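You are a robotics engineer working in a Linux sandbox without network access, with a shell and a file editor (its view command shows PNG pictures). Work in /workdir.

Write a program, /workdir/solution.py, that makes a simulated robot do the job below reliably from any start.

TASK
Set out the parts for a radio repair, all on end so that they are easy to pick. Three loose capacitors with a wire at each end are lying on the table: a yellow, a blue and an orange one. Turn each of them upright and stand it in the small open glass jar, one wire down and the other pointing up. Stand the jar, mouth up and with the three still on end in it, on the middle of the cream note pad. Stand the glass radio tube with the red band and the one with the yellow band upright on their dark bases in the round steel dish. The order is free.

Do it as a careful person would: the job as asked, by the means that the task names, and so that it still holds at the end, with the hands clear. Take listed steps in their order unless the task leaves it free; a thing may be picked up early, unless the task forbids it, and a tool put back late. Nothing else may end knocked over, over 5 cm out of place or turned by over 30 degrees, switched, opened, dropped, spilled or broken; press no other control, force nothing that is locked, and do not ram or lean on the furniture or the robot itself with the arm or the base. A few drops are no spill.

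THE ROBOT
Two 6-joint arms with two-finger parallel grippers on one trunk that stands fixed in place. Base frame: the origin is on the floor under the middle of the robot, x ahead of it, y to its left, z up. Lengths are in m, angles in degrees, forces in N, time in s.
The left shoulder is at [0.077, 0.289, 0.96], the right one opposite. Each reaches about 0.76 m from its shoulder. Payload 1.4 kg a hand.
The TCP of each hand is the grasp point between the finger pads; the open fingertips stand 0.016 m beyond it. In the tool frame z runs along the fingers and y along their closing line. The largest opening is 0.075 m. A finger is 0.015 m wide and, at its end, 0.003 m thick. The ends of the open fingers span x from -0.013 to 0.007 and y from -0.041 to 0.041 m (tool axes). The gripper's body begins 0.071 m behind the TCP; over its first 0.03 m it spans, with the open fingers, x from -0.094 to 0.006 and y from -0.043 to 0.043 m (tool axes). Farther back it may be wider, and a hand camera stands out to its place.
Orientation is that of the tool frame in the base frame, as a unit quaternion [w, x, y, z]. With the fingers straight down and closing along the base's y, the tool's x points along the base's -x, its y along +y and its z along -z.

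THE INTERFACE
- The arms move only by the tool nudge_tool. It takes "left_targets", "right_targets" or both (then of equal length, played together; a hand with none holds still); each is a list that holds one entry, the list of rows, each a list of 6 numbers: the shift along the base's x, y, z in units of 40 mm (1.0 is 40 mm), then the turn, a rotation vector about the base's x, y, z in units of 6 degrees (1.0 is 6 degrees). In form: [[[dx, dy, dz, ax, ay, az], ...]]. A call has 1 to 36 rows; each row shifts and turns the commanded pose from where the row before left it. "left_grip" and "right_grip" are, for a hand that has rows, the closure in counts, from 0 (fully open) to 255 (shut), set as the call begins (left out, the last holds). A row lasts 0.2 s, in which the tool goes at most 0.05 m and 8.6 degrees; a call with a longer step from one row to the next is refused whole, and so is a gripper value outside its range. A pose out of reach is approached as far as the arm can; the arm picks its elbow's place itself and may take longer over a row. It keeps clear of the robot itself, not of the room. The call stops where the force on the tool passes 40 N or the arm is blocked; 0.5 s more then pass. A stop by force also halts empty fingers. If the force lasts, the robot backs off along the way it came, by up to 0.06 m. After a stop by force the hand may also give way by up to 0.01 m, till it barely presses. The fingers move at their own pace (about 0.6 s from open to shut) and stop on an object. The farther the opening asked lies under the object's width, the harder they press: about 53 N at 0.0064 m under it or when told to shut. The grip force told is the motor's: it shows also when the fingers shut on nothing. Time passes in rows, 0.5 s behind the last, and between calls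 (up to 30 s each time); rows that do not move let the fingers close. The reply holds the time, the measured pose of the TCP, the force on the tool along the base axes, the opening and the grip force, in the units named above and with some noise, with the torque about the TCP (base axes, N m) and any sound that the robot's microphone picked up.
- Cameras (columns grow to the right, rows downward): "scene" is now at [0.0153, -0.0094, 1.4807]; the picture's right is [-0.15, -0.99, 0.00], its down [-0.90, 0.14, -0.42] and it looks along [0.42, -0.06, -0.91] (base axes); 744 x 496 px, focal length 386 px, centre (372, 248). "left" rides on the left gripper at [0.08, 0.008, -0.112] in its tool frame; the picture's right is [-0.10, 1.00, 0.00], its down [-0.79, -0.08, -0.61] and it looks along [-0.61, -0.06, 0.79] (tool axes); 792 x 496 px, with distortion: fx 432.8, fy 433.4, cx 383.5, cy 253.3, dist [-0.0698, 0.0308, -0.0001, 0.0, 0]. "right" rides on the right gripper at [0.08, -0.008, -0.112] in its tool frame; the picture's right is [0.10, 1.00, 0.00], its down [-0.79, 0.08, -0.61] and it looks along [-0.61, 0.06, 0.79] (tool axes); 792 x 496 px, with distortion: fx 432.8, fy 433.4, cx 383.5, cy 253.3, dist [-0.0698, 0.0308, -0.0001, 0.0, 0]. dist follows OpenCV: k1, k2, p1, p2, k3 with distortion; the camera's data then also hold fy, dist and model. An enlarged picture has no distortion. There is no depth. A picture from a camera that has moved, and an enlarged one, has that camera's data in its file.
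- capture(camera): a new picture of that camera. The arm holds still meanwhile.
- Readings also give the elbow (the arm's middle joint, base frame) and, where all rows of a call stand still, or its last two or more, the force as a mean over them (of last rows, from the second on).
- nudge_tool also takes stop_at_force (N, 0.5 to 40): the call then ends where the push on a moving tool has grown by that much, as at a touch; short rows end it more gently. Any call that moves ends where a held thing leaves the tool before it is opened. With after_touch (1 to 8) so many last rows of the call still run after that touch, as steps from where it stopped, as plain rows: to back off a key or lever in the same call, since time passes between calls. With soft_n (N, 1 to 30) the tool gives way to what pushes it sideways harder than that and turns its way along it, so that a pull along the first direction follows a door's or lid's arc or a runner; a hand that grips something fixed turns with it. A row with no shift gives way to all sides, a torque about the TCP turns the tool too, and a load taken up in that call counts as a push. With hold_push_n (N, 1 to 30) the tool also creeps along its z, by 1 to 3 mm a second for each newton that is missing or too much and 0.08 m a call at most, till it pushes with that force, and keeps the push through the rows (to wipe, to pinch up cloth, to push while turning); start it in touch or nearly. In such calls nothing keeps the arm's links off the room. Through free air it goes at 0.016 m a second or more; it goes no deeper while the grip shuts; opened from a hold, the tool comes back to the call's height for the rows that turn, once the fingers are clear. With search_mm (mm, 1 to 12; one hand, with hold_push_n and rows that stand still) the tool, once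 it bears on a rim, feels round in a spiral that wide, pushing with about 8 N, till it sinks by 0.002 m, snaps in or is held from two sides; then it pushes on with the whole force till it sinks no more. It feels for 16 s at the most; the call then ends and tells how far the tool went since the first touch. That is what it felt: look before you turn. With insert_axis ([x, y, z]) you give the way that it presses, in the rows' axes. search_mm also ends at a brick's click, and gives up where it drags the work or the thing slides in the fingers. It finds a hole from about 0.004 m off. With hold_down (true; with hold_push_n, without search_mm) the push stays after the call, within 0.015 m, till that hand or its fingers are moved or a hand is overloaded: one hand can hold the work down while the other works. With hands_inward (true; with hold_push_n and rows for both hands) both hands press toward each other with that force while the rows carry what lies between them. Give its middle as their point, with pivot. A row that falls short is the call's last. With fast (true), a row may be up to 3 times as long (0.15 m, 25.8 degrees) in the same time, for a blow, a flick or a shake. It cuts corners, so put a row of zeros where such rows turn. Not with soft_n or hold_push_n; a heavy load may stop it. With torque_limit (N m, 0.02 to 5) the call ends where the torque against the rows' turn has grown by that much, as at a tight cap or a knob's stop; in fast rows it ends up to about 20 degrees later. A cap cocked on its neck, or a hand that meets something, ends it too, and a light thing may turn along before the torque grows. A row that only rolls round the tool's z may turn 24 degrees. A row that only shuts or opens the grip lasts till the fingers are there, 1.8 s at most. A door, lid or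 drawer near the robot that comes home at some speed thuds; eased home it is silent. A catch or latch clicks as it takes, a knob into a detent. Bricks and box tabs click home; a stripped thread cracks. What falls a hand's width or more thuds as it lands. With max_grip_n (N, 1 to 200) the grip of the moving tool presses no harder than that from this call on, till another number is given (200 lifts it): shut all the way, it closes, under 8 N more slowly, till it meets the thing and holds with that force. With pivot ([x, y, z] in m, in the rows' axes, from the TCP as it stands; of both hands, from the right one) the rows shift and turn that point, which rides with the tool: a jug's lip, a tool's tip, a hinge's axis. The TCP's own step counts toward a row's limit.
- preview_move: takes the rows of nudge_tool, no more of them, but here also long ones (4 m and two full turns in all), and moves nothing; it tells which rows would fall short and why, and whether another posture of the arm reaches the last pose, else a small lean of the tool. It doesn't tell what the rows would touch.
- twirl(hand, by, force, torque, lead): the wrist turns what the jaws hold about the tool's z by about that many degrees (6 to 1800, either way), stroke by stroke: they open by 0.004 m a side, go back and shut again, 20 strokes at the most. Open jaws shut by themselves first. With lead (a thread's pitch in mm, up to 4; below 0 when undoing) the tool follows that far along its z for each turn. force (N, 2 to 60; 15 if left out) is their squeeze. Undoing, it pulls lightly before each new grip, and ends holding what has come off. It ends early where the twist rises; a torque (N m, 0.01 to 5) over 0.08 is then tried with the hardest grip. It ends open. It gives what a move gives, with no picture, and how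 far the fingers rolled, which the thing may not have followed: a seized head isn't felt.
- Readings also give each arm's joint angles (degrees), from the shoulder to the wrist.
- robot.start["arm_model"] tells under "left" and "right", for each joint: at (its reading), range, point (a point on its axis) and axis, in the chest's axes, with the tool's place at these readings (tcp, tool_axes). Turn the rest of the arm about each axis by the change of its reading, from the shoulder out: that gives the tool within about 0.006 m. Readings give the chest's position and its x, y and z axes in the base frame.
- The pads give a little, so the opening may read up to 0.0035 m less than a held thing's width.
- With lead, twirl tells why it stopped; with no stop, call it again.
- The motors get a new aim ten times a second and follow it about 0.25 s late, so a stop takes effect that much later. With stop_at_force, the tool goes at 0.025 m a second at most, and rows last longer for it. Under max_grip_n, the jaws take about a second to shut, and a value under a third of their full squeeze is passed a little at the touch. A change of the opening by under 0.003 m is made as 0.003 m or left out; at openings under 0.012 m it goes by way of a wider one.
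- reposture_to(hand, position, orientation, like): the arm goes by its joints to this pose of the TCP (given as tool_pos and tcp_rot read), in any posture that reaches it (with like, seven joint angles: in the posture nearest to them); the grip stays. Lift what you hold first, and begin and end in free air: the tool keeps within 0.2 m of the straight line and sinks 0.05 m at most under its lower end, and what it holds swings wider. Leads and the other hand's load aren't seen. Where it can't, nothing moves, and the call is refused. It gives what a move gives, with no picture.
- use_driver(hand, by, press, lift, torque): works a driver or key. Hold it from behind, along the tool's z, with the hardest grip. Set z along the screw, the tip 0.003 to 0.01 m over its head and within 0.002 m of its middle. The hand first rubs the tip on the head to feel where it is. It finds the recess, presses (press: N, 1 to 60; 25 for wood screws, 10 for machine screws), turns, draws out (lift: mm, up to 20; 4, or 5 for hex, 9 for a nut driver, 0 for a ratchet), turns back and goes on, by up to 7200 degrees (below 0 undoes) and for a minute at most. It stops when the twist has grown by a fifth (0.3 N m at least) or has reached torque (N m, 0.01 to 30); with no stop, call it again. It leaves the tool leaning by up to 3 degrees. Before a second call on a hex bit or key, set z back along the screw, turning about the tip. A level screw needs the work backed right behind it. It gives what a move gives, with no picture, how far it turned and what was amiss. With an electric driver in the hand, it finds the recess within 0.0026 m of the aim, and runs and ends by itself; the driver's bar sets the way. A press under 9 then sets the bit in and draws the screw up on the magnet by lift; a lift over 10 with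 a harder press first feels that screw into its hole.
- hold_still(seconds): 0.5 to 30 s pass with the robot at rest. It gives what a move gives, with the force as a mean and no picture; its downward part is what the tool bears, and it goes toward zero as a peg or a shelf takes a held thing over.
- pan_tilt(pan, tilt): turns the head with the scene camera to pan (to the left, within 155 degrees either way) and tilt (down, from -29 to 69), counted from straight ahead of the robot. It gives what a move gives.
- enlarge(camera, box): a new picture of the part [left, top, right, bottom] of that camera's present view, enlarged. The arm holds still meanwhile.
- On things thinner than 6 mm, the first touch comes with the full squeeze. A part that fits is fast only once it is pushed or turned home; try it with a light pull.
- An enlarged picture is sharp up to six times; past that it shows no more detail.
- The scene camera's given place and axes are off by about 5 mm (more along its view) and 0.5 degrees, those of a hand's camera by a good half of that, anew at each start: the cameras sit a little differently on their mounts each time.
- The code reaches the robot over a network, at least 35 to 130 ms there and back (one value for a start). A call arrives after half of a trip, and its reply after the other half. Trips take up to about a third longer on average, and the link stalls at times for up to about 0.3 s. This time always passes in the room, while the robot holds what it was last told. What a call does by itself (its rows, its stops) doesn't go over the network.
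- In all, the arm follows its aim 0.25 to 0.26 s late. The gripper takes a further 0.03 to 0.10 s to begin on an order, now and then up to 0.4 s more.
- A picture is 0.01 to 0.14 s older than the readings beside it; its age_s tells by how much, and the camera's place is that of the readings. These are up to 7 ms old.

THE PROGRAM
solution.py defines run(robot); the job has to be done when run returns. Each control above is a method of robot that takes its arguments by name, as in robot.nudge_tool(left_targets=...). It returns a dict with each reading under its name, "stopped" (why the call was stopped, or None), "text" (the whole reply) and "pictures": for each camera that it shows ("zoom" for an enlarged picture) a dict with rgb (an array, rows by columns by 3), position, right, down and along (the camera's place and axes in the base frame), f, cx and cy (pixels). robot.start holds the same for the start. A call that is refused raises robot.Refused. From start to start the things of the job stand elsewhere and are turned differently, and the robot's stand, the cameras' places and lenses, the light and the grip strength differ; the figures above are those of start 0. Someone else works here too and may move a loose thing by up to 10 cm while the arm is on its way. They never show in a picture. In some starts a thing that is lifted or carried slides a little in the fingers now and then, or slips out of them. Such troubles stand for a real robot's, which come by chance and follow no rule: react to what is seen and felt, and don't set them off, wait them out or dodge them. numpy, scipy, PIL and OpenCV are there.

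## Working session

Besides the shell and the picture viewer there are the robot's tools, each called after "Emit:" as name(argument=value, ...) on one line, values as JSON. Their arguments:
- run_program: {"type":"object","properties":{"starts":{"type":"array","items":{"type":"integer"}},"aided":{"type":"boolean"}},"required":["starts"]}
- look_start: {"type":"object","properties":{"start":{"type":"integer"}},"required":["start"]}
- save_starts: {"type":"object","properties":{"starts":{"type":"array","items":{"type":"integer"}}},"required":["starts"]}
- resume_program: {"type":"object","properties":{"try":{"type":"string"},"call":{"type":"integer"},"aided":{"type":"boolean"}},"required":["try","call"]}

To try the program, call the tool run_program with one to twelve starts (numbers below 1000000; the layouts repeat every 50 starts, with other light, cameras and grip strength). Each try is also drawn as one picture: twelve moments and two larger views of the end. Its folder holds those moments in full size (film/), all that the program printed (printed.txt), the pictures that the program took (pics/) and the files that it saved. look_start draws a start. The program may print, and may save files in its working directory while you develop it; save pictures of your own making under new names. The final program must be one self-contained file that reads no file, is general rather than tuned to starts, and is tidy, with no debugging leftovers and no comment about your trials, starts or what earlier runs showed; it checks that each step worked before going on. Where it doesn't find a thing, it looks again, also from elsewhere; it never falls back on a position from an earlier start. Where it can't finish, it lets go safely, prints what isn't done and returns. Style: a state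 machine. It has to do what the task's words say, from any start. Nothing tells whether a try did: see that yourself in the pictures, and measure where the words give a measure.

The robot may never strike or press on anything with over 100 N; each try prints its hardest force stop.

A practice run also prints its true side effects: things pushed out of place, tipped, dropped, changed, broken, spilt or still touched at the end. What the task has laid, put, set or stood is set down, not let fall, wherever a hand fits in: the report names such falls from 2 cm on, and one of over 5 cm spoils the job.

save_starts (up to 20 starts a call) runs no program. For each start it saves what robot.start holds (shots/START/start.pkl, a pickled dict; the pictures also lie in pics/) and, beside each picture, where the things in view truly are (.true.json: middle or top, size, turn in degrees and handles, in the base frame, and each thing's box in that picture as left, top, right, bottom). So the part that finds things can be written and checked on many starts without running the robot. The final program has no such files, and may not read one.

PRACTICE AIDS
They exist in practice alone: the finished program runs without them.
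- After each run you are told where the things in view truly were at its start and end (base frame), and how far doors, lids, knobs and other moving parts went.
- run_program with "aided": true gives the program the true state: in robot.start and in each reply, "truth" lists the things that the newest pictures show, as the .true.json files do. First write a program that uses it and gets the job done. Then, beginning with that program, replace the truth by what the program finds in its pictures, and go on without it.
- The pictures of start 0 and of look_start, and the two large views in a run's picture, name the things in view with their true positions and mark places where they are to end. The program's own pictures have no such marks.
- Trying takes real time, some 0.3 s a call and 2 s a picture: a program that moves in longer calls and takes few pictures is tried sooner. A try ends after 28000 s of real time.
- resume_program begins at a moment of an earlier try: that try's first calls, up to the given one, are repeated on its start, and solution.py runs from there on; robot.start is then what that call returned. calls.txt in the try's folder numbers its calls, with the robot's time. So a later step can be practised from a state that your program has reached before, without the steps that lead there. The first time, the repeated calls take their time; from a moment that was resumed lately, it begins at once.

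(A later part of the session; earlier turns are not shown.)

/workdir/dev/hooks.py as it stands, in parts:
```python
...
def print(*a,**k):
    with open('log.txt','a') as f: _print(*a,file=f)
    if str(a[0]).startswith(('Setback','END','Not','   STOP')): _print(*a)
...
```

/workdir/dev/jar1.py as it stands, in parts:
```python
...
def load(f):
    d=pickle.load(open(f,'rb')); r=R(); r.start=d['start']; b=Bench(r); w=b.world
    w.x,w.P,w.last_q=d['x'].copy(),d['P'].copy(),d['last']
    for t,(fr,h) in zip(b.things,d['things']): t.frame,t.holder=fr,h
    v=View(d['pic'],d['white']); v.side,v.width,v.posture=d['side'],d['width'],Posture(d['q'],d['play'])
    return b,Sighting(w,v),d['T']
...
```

View /workdir/v.png

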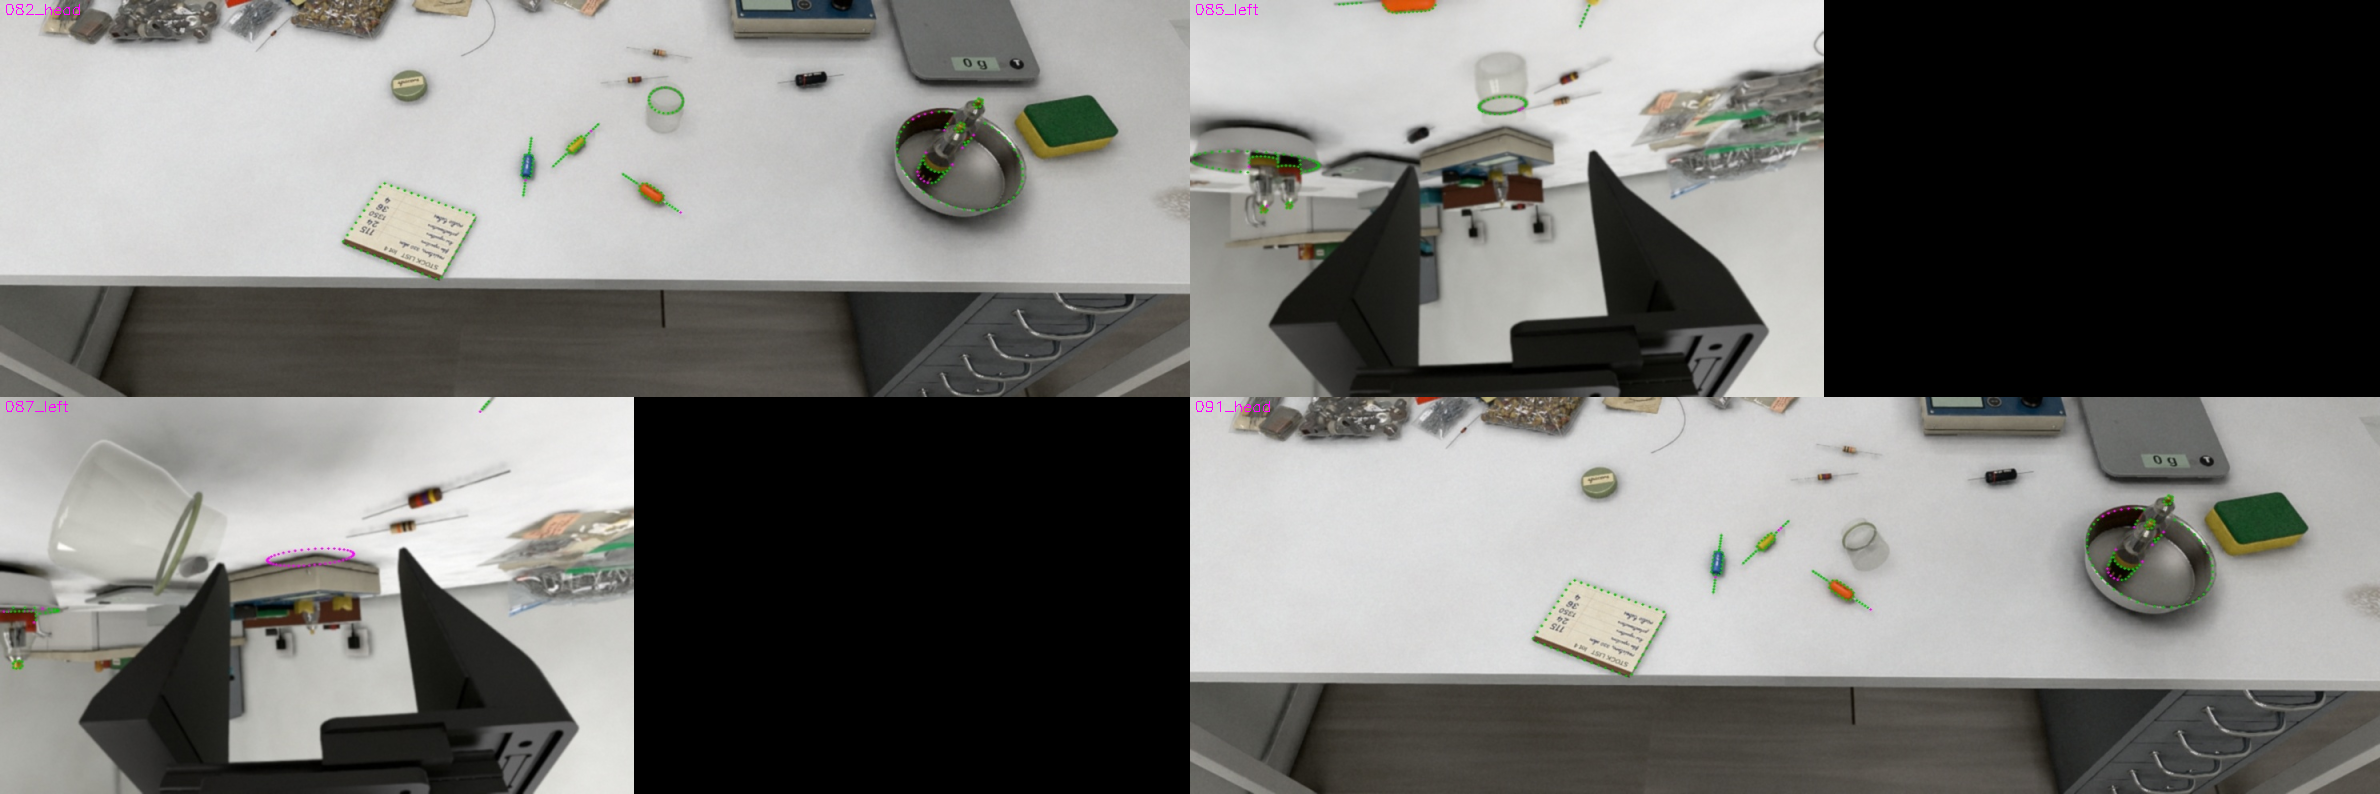

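```bash
cd /workdir; python3 - <<'E'
import pickle,numpy as np
np.set_printoptions(suppress=True,precision=1,linewidth=220)
log=pickle.load(open('runs/026_start60/calls.pkl','rb'))
for n,name,k,rep in log:
    if 80<=n<=92:
        T=[t for t in rep.get('truth') or [] if 'small glass' in t['name']]
        print(n,name,rep.get('t'),np.array(rep.get('left_tool_pos',[0]))*1e3,T and {k:v for k,v in T[0].items() if k in('centre','top','tilt','middle','turn')})
E
cat src/g_bench.py src/f_arm.py
```

```text
80 nudge_tool 158.8 [ 236.6  508.1 1003.8] {'centre': [0.619, -0.086, 0.786], 'tilt': 0}
81 enlarge None [0.] {'centre': [0.619, -0.086, 0.786], 'tilt': 0}
82 enlarge None [0.] {'centre': [0.619, -0.086, 0.786], 'tilt': 0}
83 nudge_tool 161.4 [ 236.6  508.1 1003.8] {'centre': [0.619, -0.086, 0.786], 'tilt': 0}
84 nudge_tool 166.7 [482.7  -4.6 909.1] {'centre': [0.619, -0.086, 0.786], 'tilt': 0}
85 capture None [0.] {'centre': [0.619, -0.086, 0.786], 'tilt': 0}
86 nudge_tool 169.9 [592.2 -81.6 831.5] {'centre': [0.552, -0.117, 0.791], 'tilt': 68}
87 capture None [0.] {'centre': [0.552, -0.117, 0.791], 'tilt': 68}
88 nudge_tool 172.1 [581.9 -73.9 858.5] {'centre': [0.558, -0.094, 0.784], 'tilt': 99}
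89 nudge_tool 178.5 [ 233.7  506.7 1001.6] {'centre': [0.558, -0.094, 0.784], 'tilt': 99}
90 enlarge None [0.] {'centre': [0.558, -0.094, 0.784], 'tilt': 99}
91 enlarge None [0.] {'centre': [0.558, -0.094, 0.784], 'tilt': 99}
92 nudge_tool 181.4 [ 233.8  506.8 1001.6] {'centre': [0.558, -0.094, 0.784], 'tilt': 99}


# ---------------------------------------------------------------- the bench as it is seen

class Bench:
    """Takes the pictures and keeps what is known of the things."""

    SURVEY_FOCAL = 900

    def __init__(self, robot):
        self.robot = robot
        start = robot.start
        chest = pose_from(start["chest position"], *start["chest axes"])
        self.chains = {side: Chain(start["arm_model"][side], chest) for side in SIDES}
        self.mounts = {side: tool_as_read(start, side).inverse() @ camera_of(start["pictures"][side])
                       for side in SIDES}
        self.things = things_of_the_job()
        self.capacitors, self.tubes = self.things[:3], self.things[4:6]
        self.jar, self.pad, self.dish = self.things[3], self.things[6], self.things[7]
        self.world = World(self.chains, self.mounts, self.things)
        self.samples = {side: [start["pictures"][side]] for side in SIDES}
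        self.head_white = None
        self.clutter, self.room = np.zeros((0, 3)), None
        self.missed_in_jar = []

    # -- what is known

    def pose(self, thing):
        return self.world.pose(thing)

    def on_bench(self):
        return [thing for thing in self.things if thing.frame is not None and not thing.holder]

    def cloud(self, thing):
        return self.pose(thing).apply(thing.surface)

    def is_upright(self, thing):
        return abs(self.pose(thing).axis[2]) > 0.7

    def off_pad(self, place):
        """The shortest level way from the note pad to a place."""
        if self.pad.frame is None:
            return np.ones(3)
        pad = self.pose(self.pad)
        local = pad.inverse().apply(place) * [1, 1, 0]
        return pad.R @ (local - np.clip(local, -PAD_SIZE / 2, PAD_SIZE / 2))

    def floor(self, place):
        """The height over the bench of what a thing at this place rests on."""
        if self.dish.frame is not None and flat_distance(place, self.pose(self.dish).p) < DISH_RIM[1]:
            return DISH_FLOOR[0]
        return 0.0 if self.off_pad(place).any() else PAD_SIZE[2]

    def stood(self, thing, place):
        """The pose of a thing that stands at a place; it tilts if only its foot's side is on the pad."""
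        away, foot = self.off_pad(place), thing.profile[0, 1]
        if not 0 < np.linalg.norm(away) < foot:
            return standing(place, height=self.floor(place))
        slope = PAD_SIZE[2] / (np.linalg.norm(away) + foot)
        return Pose(standing(place, height=slope * foot).p, axes_along(UP + unit(away) * slope))

    def in_jar(self, thing):
        return (thing.kind == "capacitor" and thing in self.on_bench() and self.jar.frame is not None
                and self.is_upright(thing) and flat_distance(self.pose(thing).p, self.pose(self.jar).p) < 25 * MM)

    def riders(self, thing):
        """What goes along when this thing is moved."""
        return [other for other in self.capacitors if thing is self.jar and self.in_jar(other)]

    def rest(self, thing, pose, doubt=5 * MM):
        """Notes that a thing stands or lies at about this pose."""
        if thing.kind == "capacitor" and abs(pose.axis[2]) > 0.7:
            height, tilt = 1.5 * MM, 6 * DEG
        elif thing.kind == "capacitor" or pose.axis[2] > 0.999:
            height, tilt = 0.25 * MM, 0.3 * DEG
        else:
            height, tilt = 0.5 * MM, 3 * DEG
        self.world.put(thing, pose, np.r_[doubt, doubt, height, tilt, tilt, 6 * DEG])

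    def settled(self, thing, pose):
        """The pose that a thing comes to when it is let go just over a level floor."""
        if abs(pose.axis[2]) > 0.7 and thing.kind != "capacitor":
            return self.stood(thing, pose.p)
        return lying(pose.p, heading_of(pose.axis), self.floor(pose.p) + thing.width / 2)

    # -- pictures

    def head_view(self):
        """The whole bench, from two enlargements of the head camera's picture."""
        scene = self.robot.start["pictures"]["scene"]
        height, width = np.array(scene["rgb"].shape[:2]) * scene["f"] / self.SURVEY_FOCAL
        tiles = [self.robot.enlarge(camera="scene", box=[left, scene["cy"] - height / 2, left + width,
                                                         scene["cy"] + height / 2])["pictures"]["zoom"]
                 for left in (scene["cx"] - width, scene["cx"])]
        if self.head_white is None:
            self.head_white = white_of(tiles)
        return Sighting(self.world, View(stitched(*tiles), self.head_white))

    def hand_view(self, arm, wanted=()):
        picture = self.robot.capture(camera=arm.side)["pictures"][arm.side]
        if len(self.samples[arm.side]) < 5:
            self.samples[arm.side].append(picture)
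        view = View(picture, white_of(self.samples[arm.side]))
        q = arm.chain.inverse(view.camera @ self.mounts[arm.side].inverse())
        view.side, view.width = arm.side, arm.width
        view.posture = Posture(arm.q if q is None else q, arm.posture.play)
        return Sighting(self.world, view, wanted)

    def look(self, arm, wanted=(), fingertips=False):
        """Corrects the estimate by a picture of the hand's camera; returns (found, missed)."""
        held = [thing for thing in self.things if thing.holder == arm.side]
        return self.hand_view(arm, wanted).match(self.on_bench() + held + [None] * fingertips)

    def look_into_jar(self, arm):
        """Finds anew how the capacitors lean in the jar, which shifts whenever one of them is touched."""
        for thing in self.riders(self.jar):
            self.rest(thing, self.pose(thing), 4 * MM)
        self.world.loosen(self.jar, np.r_[3 * MM, 3 * MM, 0, 0, 0, 0])
        sighting = self.hand_view(arm)
        _, missed = sighting.match(self.on_bench())
        for thing in self.riders(self.jar):
            pose = Survey(sighting).find_in_jar(thing, self.pose(self.jar)) if thing in missed else None
            if pose is not None:
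                self.rest(thing, pose)
        _, self.missed_in_jar = sighting.match(self.on_bench())

    def find(self, survey, thing):
        if thing.kind == "pad":
            return survey.find_pad(thing)
        if thing.kind == "dish":
            return survey.find_dish(thing)
        if thing.kind == "jar":
            return survey.find_jar(thing, self.stood)
        if thing.kind == "tube":
            return survey.find_tube(thing, self.floor)
        if self.jar in self.on_bench():
            pose = survey.find_in_jar(thing, self.pose(self.jar))
            if pose is not None:
                return pose
        taken = [self.cloud(other) for other in self.tubes + [self.jar] if other in self.on_bench()]
        return survey.find_capacitor(thing, self.floor, taken)

    def lost(self):
        return [thing for thing in self.things if thing.frame is None]

    def search(self, sighting, things):
        """Forgets where these things were, and looks for them all over a view."""
        for thing in things:
            thing.frame = None
        for thing in reversed(self.things):
            if thing in things:
                sighting.refresh()
                pose = self.find(Survey(sighting), thing)
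                if pose is not None:
                    self.rest(thing, pose)
        sighting.match(self.on_bench())

    def survey(self, arms_away=True):
        """Looks the bench over with the head camera; returns the things that are not where they were.

        The capacitors in the jar may hide each other, so one is given up only if a hand missed it, too.
        """
        sighting = self.head_view()
        before = self.world.snapshot()
        _, missed = sighting.match(self.on_bench())
        self.world.restore(before)
        changed = self.lost() + missed + self.riders(self.jar) * (self.jar in missed)
        in_jar = {thing: self.pose(thing) for thing in self.riders(self.jar)
                  if self.jar not in missed and thing not in self.missed_in_jar}
        self.search(sighting, changed)
        for thing in set(in_jar) & set(self.lost()):
            self.rest(thing, in_jar[thing])
        if arms_away:
            self.clutter, self.room = Survey(sighting).clutter([self.cloud(thing) for thing in self.on_bench()])
        return changed


# ---------------------------------------------------------------- moving an arm

FAST, CAREFUL, GENTLE = 30 * MM, 12 * MM, 4 * MM  # the way of one row


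def tool_as_read(reply, side):
    quaternion = np.roll(reply[f"{side}_tcp_rot"], -1)
    return Pose(np.array(reply[f"{side}_tool_pos"]), Rotation.from_quat(quaternion).as_matrix())


class Arm:
    """Moves one arm. Each joint is led by its friction, so that it comes to rest where it should."""

    FRICTION = DEG * np.array([0.12, 0.6, 0.33, 0.13, 0.22, 0.2])
    STILL = [[0.0] * 6]

    def __init__(self, robot, side, chain, world):
        self.robot, self.side, self.chain, self.world = robot, side, chain, world
        self.slack = np.zeros(6)
        self._read(robot.start)

    def _read(self, reply):
        self.q = self.chain.inverse(tool_as_read(reply, self.side))
        if self.q is None:
            self.q = np.radians(reply[f"{self.side}_joint angles"])[self.chain.moving]
        self.width = reply[f"{self.side}_width"]

    @property
    def posture(self):
        return Posture(self.q, np.clip(self.slack / self.FRICTION, -1, 1))

    @property
    def pose(self):
        return self.world.tool(self.side, self.posture)

    def _nudge(self, rows, **options):
        try:
            reply = self.robot.nudge_tool(**{f"{self.side}_targets": [rows]}, **options)
        except self.robot.Refused as refusal:
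            raise Setback(f"the {self.side} arm refused a move: {refusal}") from refusal
        self._read(reply)
        if reply["stopped"]:
            self.slack = np.zeros(6)
            raise Setback(f"the {self.side} arm stopped: {reply['stopped']}")

    def _paced(self, path, step):
        """The path, resampled to rows that set off and end softly."""
        poses = [self.chain.forward(q)[0] for q in path]
        efforts = [max(np.linalg.norm(b.p - a.p), a.angle_to(b) * FAST / (5 * DEG))
                   for a, b in zip(poses, poses[1:])]
        marks = np.r_[0, np.cumsum(efforts) + 1e-9]
        count = int(marks[-1] / step) + 2
        speeds = np.minimum(np.minimum(np.arange(1, count + 1), np.arange(count, 0, -1)) / 2, 1)
        spots = np.r_[0, np.cumsum(speeds)] / speeds.sum() * marks[-1]
        return np.column_stack([np.interp(spots, marks, joint) for joint in path.T])

    def follow(self, path, step, pressing=False):
        """Goes through these joint angles; raises a Setback where it is stopped or falls short."""
        path = self._paced(np.vstack([self.q, path]), step)
        moving = np.ptp(path, axis=0) > 0.06 * DEG
        commands = [self.chain.forward(self.q + self.slack)[0]]
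        for before, after in zip(path, path[1:]):
            self.slack = np.where(moving & (after != before), self.FRICTION * np.sign(after - before), self.slack)
            commands.append(self.chain.forward(after + self.slack)[0])
        rows = [np.r_[(b.p - a.p) / (40 * MM), turn_vector(b.R @ a.R.T) / (6 * DEG)].tolist()
                for a, b in zip(commands, commands[1:])] + 2 * self.STILL
        for first in range(0, len(rows), 36):
            self._nudge(rows[first:first + 36])
        self.slack += path[-1] - self.q
        if not pressing:
            self._learn_offset()
        if np.linalg.norm(self.chain.forward(path[-1])[0].p - self.chain.forward(self.q)[0].p) > 25 * MM:
            raise Setback(f"the {self.side} arm fell short of its aim")

    def _learn_offset(self):
        """In free air, what a joint lags beyond its friction is an offset that later commands keep."""
        self.slack = np.clip(self.slack, -self.FRICTION, self.FRICTION)

    def line_to(self, pose, step, pressing=False):
        play = self.posture.play
        path = [self.world.joints_for(self.side, spot, play) for spot in self.pose.line_to(pose)]
        if any(q is None for q in path):
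            raise Setback(f"the {self.side} arm cannot reach that far")
        self.follow(path, step, pressing)

    def settle_at(self, pose, step=CAREFUL, within=2 * MM):
        """Goes straight to a pose and takes out what is left of the error."""
        for _ in range(3):
            if np.linalg.norm(self.pose.p - pose.p) < within and self.pose.angle_to(pose) < 2 * DEG:
                return
            self.line_to(pose, step)

    def feel_to(self, pose, within):
        """A short move on which something may be in the way; returns whether the hand got there."""
        way = unit(pose.p - self.pose.p)
        for beyond in (0.0, 2 * MM):
            self.line_to(pose.shifted(way * beyond), CAREFUL / 2, pressing=True)
            short = (pose.p - self.pose.p) @ way
            if short < within - MM:
                break
        if short < 3 * MM:
            self._learn_offset()
        return short < within

    def touch_down(self, pose, reach=16 * MM):
        """Lowers the hand to a pose, and on past it, until it is held up; it then presses lightly."""
        for depth in np.arange(4 * MM, reach, 3 * MM):
            self.line_to(pose.shifted(-UP * depth), GENTLE, pressing=True)
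            if self.pose.p[2] - (pose.p[2] - depth) > 2.5 * MM:
                return
        raise Setback(f"the {self.side} hand felt nothing under it")

    def open_to(self, width):
        closure = int(np.clip(round(255 * (1 - width / OPEN)), 0, 255))
        self._nudge(5 * self.STILL, **{f"{self.side}_grip": closure})

    def grip(self, force):
        self._nudge(9 * self.STILL, max_grip_n=force, **{f"{self.side}_grip": 255})
```

```bash
cd /workdir; cat src/b_shapes.py src/e_survey.py
```

```text
# ---------------------------------------------------------------- shapes

# The gripper in the tool frame; the points of a finger count from its inner face.
OPEN = 75 * MM
FINGER = MM * np.array([
    (6.5, 0, 16), (-6.5, 0, 16), (6.5, 3.5, 16), (-6.5, 3.5, 16), (-66, 0, -44), (-94, 0, -60),
    (-94, 24, -62), (6.5, 0, -65), (6.5, 24, -62)])
FINGERTIP = MM * np.array([
    (6, 0.8, 16), (-5, 0.8, 16.3), (6, 3, 15.2), (-27.6, 0.8, -8), (6, 7.6, -10)])
FINGER_SOLID = Convex(FINGER)
HAND_SOLIDS = [
    Convex(MM * box((-94, 6), (-55, 55), (-95, -63))),
    Convex(MM * box((-94, -12), (-32, 32), (-145, -95))),
    Convex(MM * box((-105, 15), (-55, 55), (-215, -135))),
    Convex(MM * np.vstack([box((68, 98), (-23, 23), (-137, -107)), box((-15,), (-20, 20), (-137, -112))])),
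]
HAND_BODY = np.vstack([solid.points for solid in HAND_SOLIDS])


def on_finger(points, side, width):
    """Takes points of one finger's frame to the tool frame."""
    return (points + [0, width / 2, 0]) * [1, side, 1]


def from_finger(points, side, width):
    return points * [1, side, 1] - [0, width / 2, 0]


@dataclass(frozen=True, eq=False)
class Feature:
    """What a picture shows of a thing: the outline of a convex part, a thin line or a rim."""
    style: str
    colour: str
    contrast: float
    points: np.ndarray
    width: float = 0.0
    doubt: float = 0.3 * MM
    behind: tuple = ()
    telling: bool = True


@dataclass(eq=False)
class Thing:
    """One of the things of the job. Its z axis is its axis of symmetry.

    `frame` holds its axes, or None while it is not found; `holder` is the hand that has it.
    """
    name: str
    kind: str
    colour: str
    features: list
    profile: np.ndarray
    frame: np.ndarray = None
    holder: str = None

    @property
    def width(self):
        return 2 * self.profile[:, 1].max()

    @cached_property
    def sections(self):
        """The profile's (height, radius) pairs, a few millimetres apart."""
        steps = np.r_[0, np.cumsum(np.linalg.norm(np.diff(self.profile, axis=0), axis=1))]
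        spots = np.union1d(steps, np.arange(0, steps[-1], 3 * MM + self.width / 20))
        return np.column_stack([np.interp(spots, steps, column) for column in self.profile.T])

    @cached_property
    def surface(self):
        if self.kind == "pad":
            return box(np.linspace(-0.5, 0.5, 16), np.linspace(-0.5, 0.5, 12), (1,)) * PAD_SIZE
        return np.vstack([rings([(z, r)], 1 + int(r / (0.8 * MM))) for z, r in self.sections])

    @cached_property
    def body(self):
        return Convex(rings(self.profile[self.profile[:, 1] > 0], 12))

    def hides(self, eye, points):
        """Whether it lies between the eye and each point, both given in its frame."""
        if self.kind in ("jar", "pad"):
            return np.zeros(len(points), bool)
        hidden = self.body.hides(eye, points)
        if self.kind == "dish" and eye[2] > DISH_RIM[0]:
            at_rim = eye + (points - eye) * (eye[2] - DISH_RIM[0]) / np.maximum(eye[2] - points[:, 2:], MM)
            hidden &= np.maximum(flat_distance(at_rim, 0), flat_distance(points, 0)) > DISH_RIM[1]
        return hidden

    def distance(self, points):
        """How far each point, given in the thing's frame, is from it; below zero inside."""
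        along = np.abs(points[:, 2:] - self.sections[:, 0])
        across = np.hypot(points[:, :1], points[:, 1:2]) - self.sections[:, 1]
        return np.where(along < 2 * MM, across, np.hypot(along, np.maximum(across, 0))).min(axis=1)


def circle(height, radius):
    points = rings([(height, radius)], 48)
    return np.vstack([points, points[:1]])


WIRE_END = 46.5 * MM
JAR_HEIGHT, JAR_NECK, JAR_FLOOR = 52 * MM, 18 * MM, 4 * MM
JAR_RING = (41 * MM, 21.5 * MM)
PAD_SIZE = MM * np.array([127, 90, 4])
BAND_HEIGHT = 32 * MM
DISH_RIM = (41 * MM, 73 * MM)
DISH_FLOOR = (14 * MM, 63 * MM)


def capacitor(colour, half_profile):
    half = MM * np.array(half_profile, float)
    body = np.vstack([half[::-1] * [-1, 1], half])
    wires = [Feature("line", "grey", 0.12, np.outer([half[-1, 0] + 4 * MM, WIRE_END - MM], end * UP),
                     width=MM, doubt=0.2 * MM, behind=(Convex(rings(body, 12)),), telling=False)
             for end in (-1, 1)]
    profile = np.vstack([(-WIRE_END, 0), (body[0, 0], 0), body, (body[-1, 0], 0), (WIRE_END, 0)])
    return Thing(f"{colour} capacitor", "capacitor", colour,
                 [Feature("outline", colour, 0.35, rings(body))] + wires, profile)


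def tube(colour, height):
    base = MM * np.array([(0, 13.2), (18, 13.2), (19, 15.2), (24.5, 15.2)])
    band = MM * np.array([(26.5, 16), (37.5, 16.2)])
    bulb = MM * np.array([(38.5, 16.5), (52, 16), (height - 26, 11), (height - 15, 11), (height - 8, 4)])
    cap = MM * np.array([(height - 7.5, 3.65), (height, 3.65)])

    def solid(*parts):
        return Convex(rings(np.vstack(parts), 12))

    features = [
        Feature("outline", "dark", 0.25, rings(base), doubt=0.5 * MM, behind=(solid(band, bulb),)),
        Feature("outline", colour, 0.3, rings(band), doubt=MM, behind=(solid(bulb), solid(base))),
        Feature("outline", "yellow", 0.35, rings(cap), behind=(solid(bulb),)),
    ]
    return Thing(f"tube with the {colour} band", "tube", colour, features, np.vstack([base, band, bulb, cap]))


def things_of_the_job():
    jar_profile = MM * np.array([(0, 22), (4, 24.5), (32, 24.5), (42, 23), (44, 20.5), (52, 20.5)])
    jar_ring = Feature("line", "olive", 0.04, circle(*JAR_RING), width=3.5 * MM)
    pad_edge = Feature("outline", "cream", 0.05, box((-0.5, 0.5), (-0.5, 0.5), (0, 1)) * PAD_SIZE)
    dish_profile = MM * np.array([(14, 63), (42, 71), (42, 75), (0, 67)])
    dish_rim = Feature("rim", "grey", 0.15, circle(*DISH_RIM), doubt=1.5 * MM)
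    return [
        capacitor("blue", [(14, 6), (15, 5)]),
        capacitor("orange", [(10, 7), (13.5, 6.1), (16, 3.6), (17, 1)]),
        capacitor("yellow", [(11.5, 5), (13, 4), (13.5, 2.5)]),
        Thing("jar", "jar", "olive", [jar_ring], jar_profile),
        tube("red", 85),
        tube("yellow", 95),
        Thing("note pad", "pad", "cream", [pad_edge], np.array([(0, 0), (PAD_SIZE[2], 0)])),
        Thing("dish", "dish", "grey", [dish_rim], dish_profile),
    ]


# ---------------------------------------------------------------- finding things

CELL = MM
MAP_X, MAP_Y = np.arange(0.18, 0.80, CELL), np.arange(-0.66, 0.66, CELL)
FAR_EDGE = 0.74
LOW = 5 * MM


def on_map(row, column, height=0.0):
    return np.stack(np.broadcast_arrays(MAP_X[0] + row * CELL, MAP_Y[0] + column * CELL, TABLE + height), axis=-1)


def cell_of(points):
    return np.round((points[..., :2] - [MAP_X[0], MAP_Y[0]]) / CELL).clip(-5000, 5000).astype(np.int32)


def disc(radius):
    return cv2.getStructuringElement(cv2.MORPH_ELLIPSE, (2 * round(radius / CELL) + 1,) * 2)


def ring_mean(chart, radius, width, weight=np.ones_like):
    """The mean of a chart over a ring around each of its cells, weighted by the bearing."""
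    span = np.arange(-int((radius + width) / CELL), int((radius + width) / CELL) + 1) * CELL
    ring = np.abs(np.hypot(span[:, None], span) - radius) < width / 2
    kernel = ring * weight(np.arctan2(span, span[:, None])) / ring.sum()
    return cv2.filter2D(chart.astype(np.float32), -1, kernel.astype(np.float32))


def peaks(chart, count, least):
    """The places of a chart's highest peaks."""
    tops = (chart == cv2.dilate(chart, np.ones((21, 21), np.uint8))) & (chart > least)
    rows, columns = np.nonzero(tops & (MAP_X < FAR_EDGE)[:, None])
    best = np.argsort(-chart[rows, columns])[:count]
    return on_map(rows[best], columns[best])


def blobs(mask, gap, least, most):
    """The cells of each patch of a mask whose area (m^2) lies in a range, small gaps closed."""
    mask = cv2.morphologyEx(mask.astype(np.uint8), cv2.MORPH_CLOSE, disc(gap))
    _, labels, stats, _ = cv2.connectedComponentsWithStats(mask)
    for label, (left, top, width, height, area) in enumerate(stats):
        if label and least < area * CELL ** 2 < most:
            rows, columns = np.nonzero(labels[top:top + height, left:left + width] == label)
            yield on_map(rows + top, columns + left)


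def standing(place, heading=0.0, height=0.0):
    return Pose(np.r_[place[:2], TABLE + height], turn(UP * heading))


def lying(place, heading, height):
    return Pose(np.r_[place[:2], TABLE + height], axes_along(level(heading), UP))


def leaning(thing, jar, azimuth, tip=None, gap=0.0):
    """A capacitor in the jar, leaning to the rim; `tip` is its lower end's offset from the middle."""
    at_rim = level(azimuth) * (JAR_NECK - thing.width / 2 - gap)
    tip = at_rim - level(azimuth) * 5.5 * MM if tip is None else tip
    axis = unit(at_rim + UP * (JAR_HEIGHT - JAR_FLOOR) - tip)
    return Pose(jar.p + UP * JAR_FLOOR + tip + axis * WIRE_END, axes_along(axis))


class Survey:
    """Finds things anywhere in a view: colours and circles propose poses, the marks judge them."""

    SHIFTS = np.stack(np.meshgrid(*[np.arange(-4.0, 4.5)] * 2), axis=-1).reshape(-1, 2)
    SURE = {"pad": 0.75, "dish": 0.7, "jar": 0.75, "tube": 0.68, "capacitor": 0.75}

    def __init__(self, sighting):
        self.sighting, self.view = sighting, sighting.view
        self.lookups = {}

    def chart(self, colour, height):
        """A colour field as a map of the level at this height over the bench."""
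        if height not in self.lookups:
            places = on_map(np.arange(len(MAP_X))[:, None], np.arange(len(MAP_Y)), height)
            pixels = self.view.project(self.sighting.camera.inverse().apply(places)).astype(np.float32)
            self.lookups[height] = pixels, self.view.contains(pixels, 0)
        pixels, inside = self.lookups[height]
        return self.view.sample(colour, pixels) * inside

    def edges(self, height):
        """The strength and the bearing of the change of brightness."""
        along_x, along_y = np.gradient(cv2.GaussianBlur(self.chart("grey", height), (0, 0), 0.8))
        return np.hypot(along_x, along_y), np.arctan2(along_y, along_x)

    def shade(self, clouds, height, margin):
        """The cells of the map at this height that the clouds of points cover in this view."""
        eye, mask = self.sighting.camera.p, np.zeros((len(MAP_X), len(MAP_Y)), np.uint8)
        for cloud in clouds:
            cast = eye + (cloud - eye) * (TABLE + height - eye[2]) / np.minimum(cloud[:, 2:] - eye[2], -MM)
            cv2.fillConvexPoly(mask, cv2.convexHull(cell_of(cast)[:, ::-1].copy()), 1)
        return cv2.dilate(mask, disc(margin)) > 0

    def best(self, thing, poses, slack=1.8, least=None):
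        """The pose that the picture bears out best, or None, and its score."""
        winner, top = None, least or self.SURE[thing.kind]
        for pose in poses:
            traced = self.sighting.marks(thing, pose)
            if pose.p[0] > FAR_EDGE or share_of(traced) < (1.2 if thing.kind == "tube" else 0.55):
                continue
            shift, score = self.sighting.best_shift(traced, self.SHIFTS * slack / 1.8, slack=slack)
            if score > top:
                way = self.sighting.camera.R[:, :2] @ shift / traced[0].scale
                sight = pose.p - self.sighting.camera.p
                winner, top = pose.shifted(way - sight * way[2] / sight[2]), score
        return winner, top

    def find_pad(self, thing):
        """At each cream patch of about its size, in its middle or with one corner in common."""
        area, poses = PAD_SIZE[0] * PAD_SIZE[1], []
        for cells in blobs(self.chart("cream", LOW) > 0.05, 2 * MM, 0.4 * area, 1.6 * area):
            centre, size, angle = cv2.minAreaRect((cells[:, :2] / MM).astype(np.float32))
            middle = standing(np.array(centre) * MM, (angle + 90 * (size[0] < size[1])) * DEG)
            spare = (np.array([max(size), min(size), 0]) * MM - PAD_SIZE) / 2
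            poses += [middle.shifted(middle.R @ (spare * way)) for way in box((-1, 0, 1), (-1, 0, 1), (0,))]
        return self.best(thing, poses)[0]

    def find_dish(self, thing):
        height, radius = DISH_RIM
        strength, bearing = self.edges(height)
        score = sum(ring_mean(np.minimum(strength, 0.03) * wave(2 * bearing), radius, 5 * MM,
                              lambda angle, wave=wave: wave(2 * angle)) for wave in (np.cos, np.sin))
        return self.best(thing, [standing(place) for place in peaks(score, 2, 0.0135)])[0]

    def find_jar(self, thing, stood):
        height, radius = JAR_RING
        olive = np.minimum(self.chart("olive", height), 0.06)
        score = ring_mean(olive, radius, 3 * MM) - np.maximum(ring_mean(olive, radius - 7 * MM, 4 * MM),
                                                              ring_mean(olive, radius + 7 * MM, 4 * MM))
        return self.best(thing, [stood(thing, place) for place in peaks(score, 4, 0.005)])[0]

    def _fallen_tube(self, thing, band):
        """The lying pose, found coarse to fine, of a tube whose band has about this middle."""
        scale = self.view.focal[0] / np.linalg.norm(band - self.sighting.camera.p)
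        heading = 0.0
        for offs, slack in ((range(0, 360, 12), 3.5 * MM * scale), (range(-12, 13, 3), 2 * MM * scale)):
            pose, _ = self.best(thing, [lying(band - level(way) * BAND_HEIGHT, way, band[2] - TABLE)
                                        for way in heading + np.array(offs) * DEG], slack, least=0.2)
            if pose is None:
                return []
            band, heading = pose.apply(UP * BAND_HEIGHT), heading_of(pose.axis)
        return [pose]

    def _patches(self, colour, height, floor, least, most):
        """The middle of each patch of a colour that lies this high over its floor, and the sight to it."""
        for cells in blobs(self.chart(colour, height) > 0.25, 2 * MM, least, most):
            middle = cells.mean(axis=0) + height * UP
            sight = middle - self.sighting.camera.p
            yield middle + sight * floor(middle) / sight[2], sight

    def find_tube(self, thing, floor):
        """Upright or lying, at each patch of the colour of the band or of the cap."""
        upright, fallen, top = [], [], thing.profile[-1, 0] - 2 * MM
        for band, sight in self._patches(thing.colour, BAND_HEIGHT, floor, 40 * MM ** 2, 1200 * MM ** 2):
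            upright += [standing(band + level(heading_of(sight)) * behind, height=floor(band))
                        for behind in (9 * MM, 14 * MM)]
            fallen += self._fallen_tube(thing, band + sight * (thing.width / 2 - BAND_HEIGHT) / sight[2])
        for cap, _ in self._patches("yellow", top, floor, 20 * MM ** 2, 200 * MM ** 2):
            upright.append(standing(cap, height=floor(cap)))
        upright, upright_score = self.best(thing, upright)
        fallen, fallen_score = self.best(thing, fallen)
        return fallen if upright is None or fallen_score > upright_score + 0.15 else upright

    def find_capacitor(self, thing, floor, taken):
        """A lying capacitor, anywhere but in front of the `taken` clouds."""
        mask = (self.chart(thing.colour, LOW) > 0.3) & ~self.shade(taken, LOW, MM)
        poses = []
        for cells in blobs(mask, 2 * MM, 110 * MM ** 2, 900 * MM ** 2):
            middle = cells.mean(axis=0)
            long_way = np.linalg.svd(cells - middle, full_matrices=False)[2][0]
            poses += [lying(middle, heading_of(long_way) + off, floor(middle) + thing.width / 2)
                      for off in (-8 * DEG, 0.0, 8 * DEG)]
        return self.best(thing, poses)[0]

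    def find_in_jar(self, thing, jar):
        tips = [np.zeros(3)] + [level(way) * 13 * MM for way in np.arange(0, 360, 60) * DEG]
        return self.best(thing, [leaning(thing, jar, azimuth, tip)
                                 for azimuth in np.arange(0, 360, 20) * DEG for tip in tips])[0]

    def clutter(self, known):
        """Points on whatever else lies on the bench, and each cell's distance from it or the edge."""
        grey = self.chart("grey", LOW)
        bright = cv2.morphologyEx((grey > 0.7).astype(np.uint8), cv2.MORPH_OPEN, disc(8 * MM))
        outlines = cv2.findContours(bright, cv2.RETR_EXTERNAL, cv2.CHAIN_APPROX_SIMPLE)[0]
        bench = cv2.fillConvexPoly(np.zeros_like(bright), cv2.convexHull(max(outlines, key=cv2.contourArea)), 1)
        bench = cv2.erode(np.maximum.accumulate(bench, axis=0), disc(18 * MM))
        foreign = ((self.edges(LOW)[0] > 0.045) & ~self.shade(known, LOW, 10 * MM)
                   | (grey < 0.6) & ~self.shade(known, LOW, 25 * MM)) & (bench > 0)
        foreign = cv2.morphologyEx(foreign.astype(np.uint8), cv2.MORPH_CLOSE, disc(4 * MM))
        outlines = cv2.findContours(foreign, cv2.RETR_EXTERNAL, cv2.CHAIN_APPROX_SIMPLE)[0]
        foreign = cv2.drawContours(np.zeros_like(foreign), [o for o in outlines if cv2.arcLength(o, True) > 30],
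                                   -1, 1, cv2.FILLED)
        girth = cv2.dilate(cv2.distanceTransform(foreign, cv2.DIST_L2, 3), disc(8 * MM)) * CELL
        rows, columns = np.nonzero(foreign[::4, ::4])
        heights = np.clip(1.5 * girth[::4, ::4][rows, columns], 4 * MM, 32 * MM)
        room = cv2.distanceTransform(bench & (1 - foreign), cv2.DIST_L2, 3) * CELL
        return on_map(4 * rows, 4 * columns, heights), room
```

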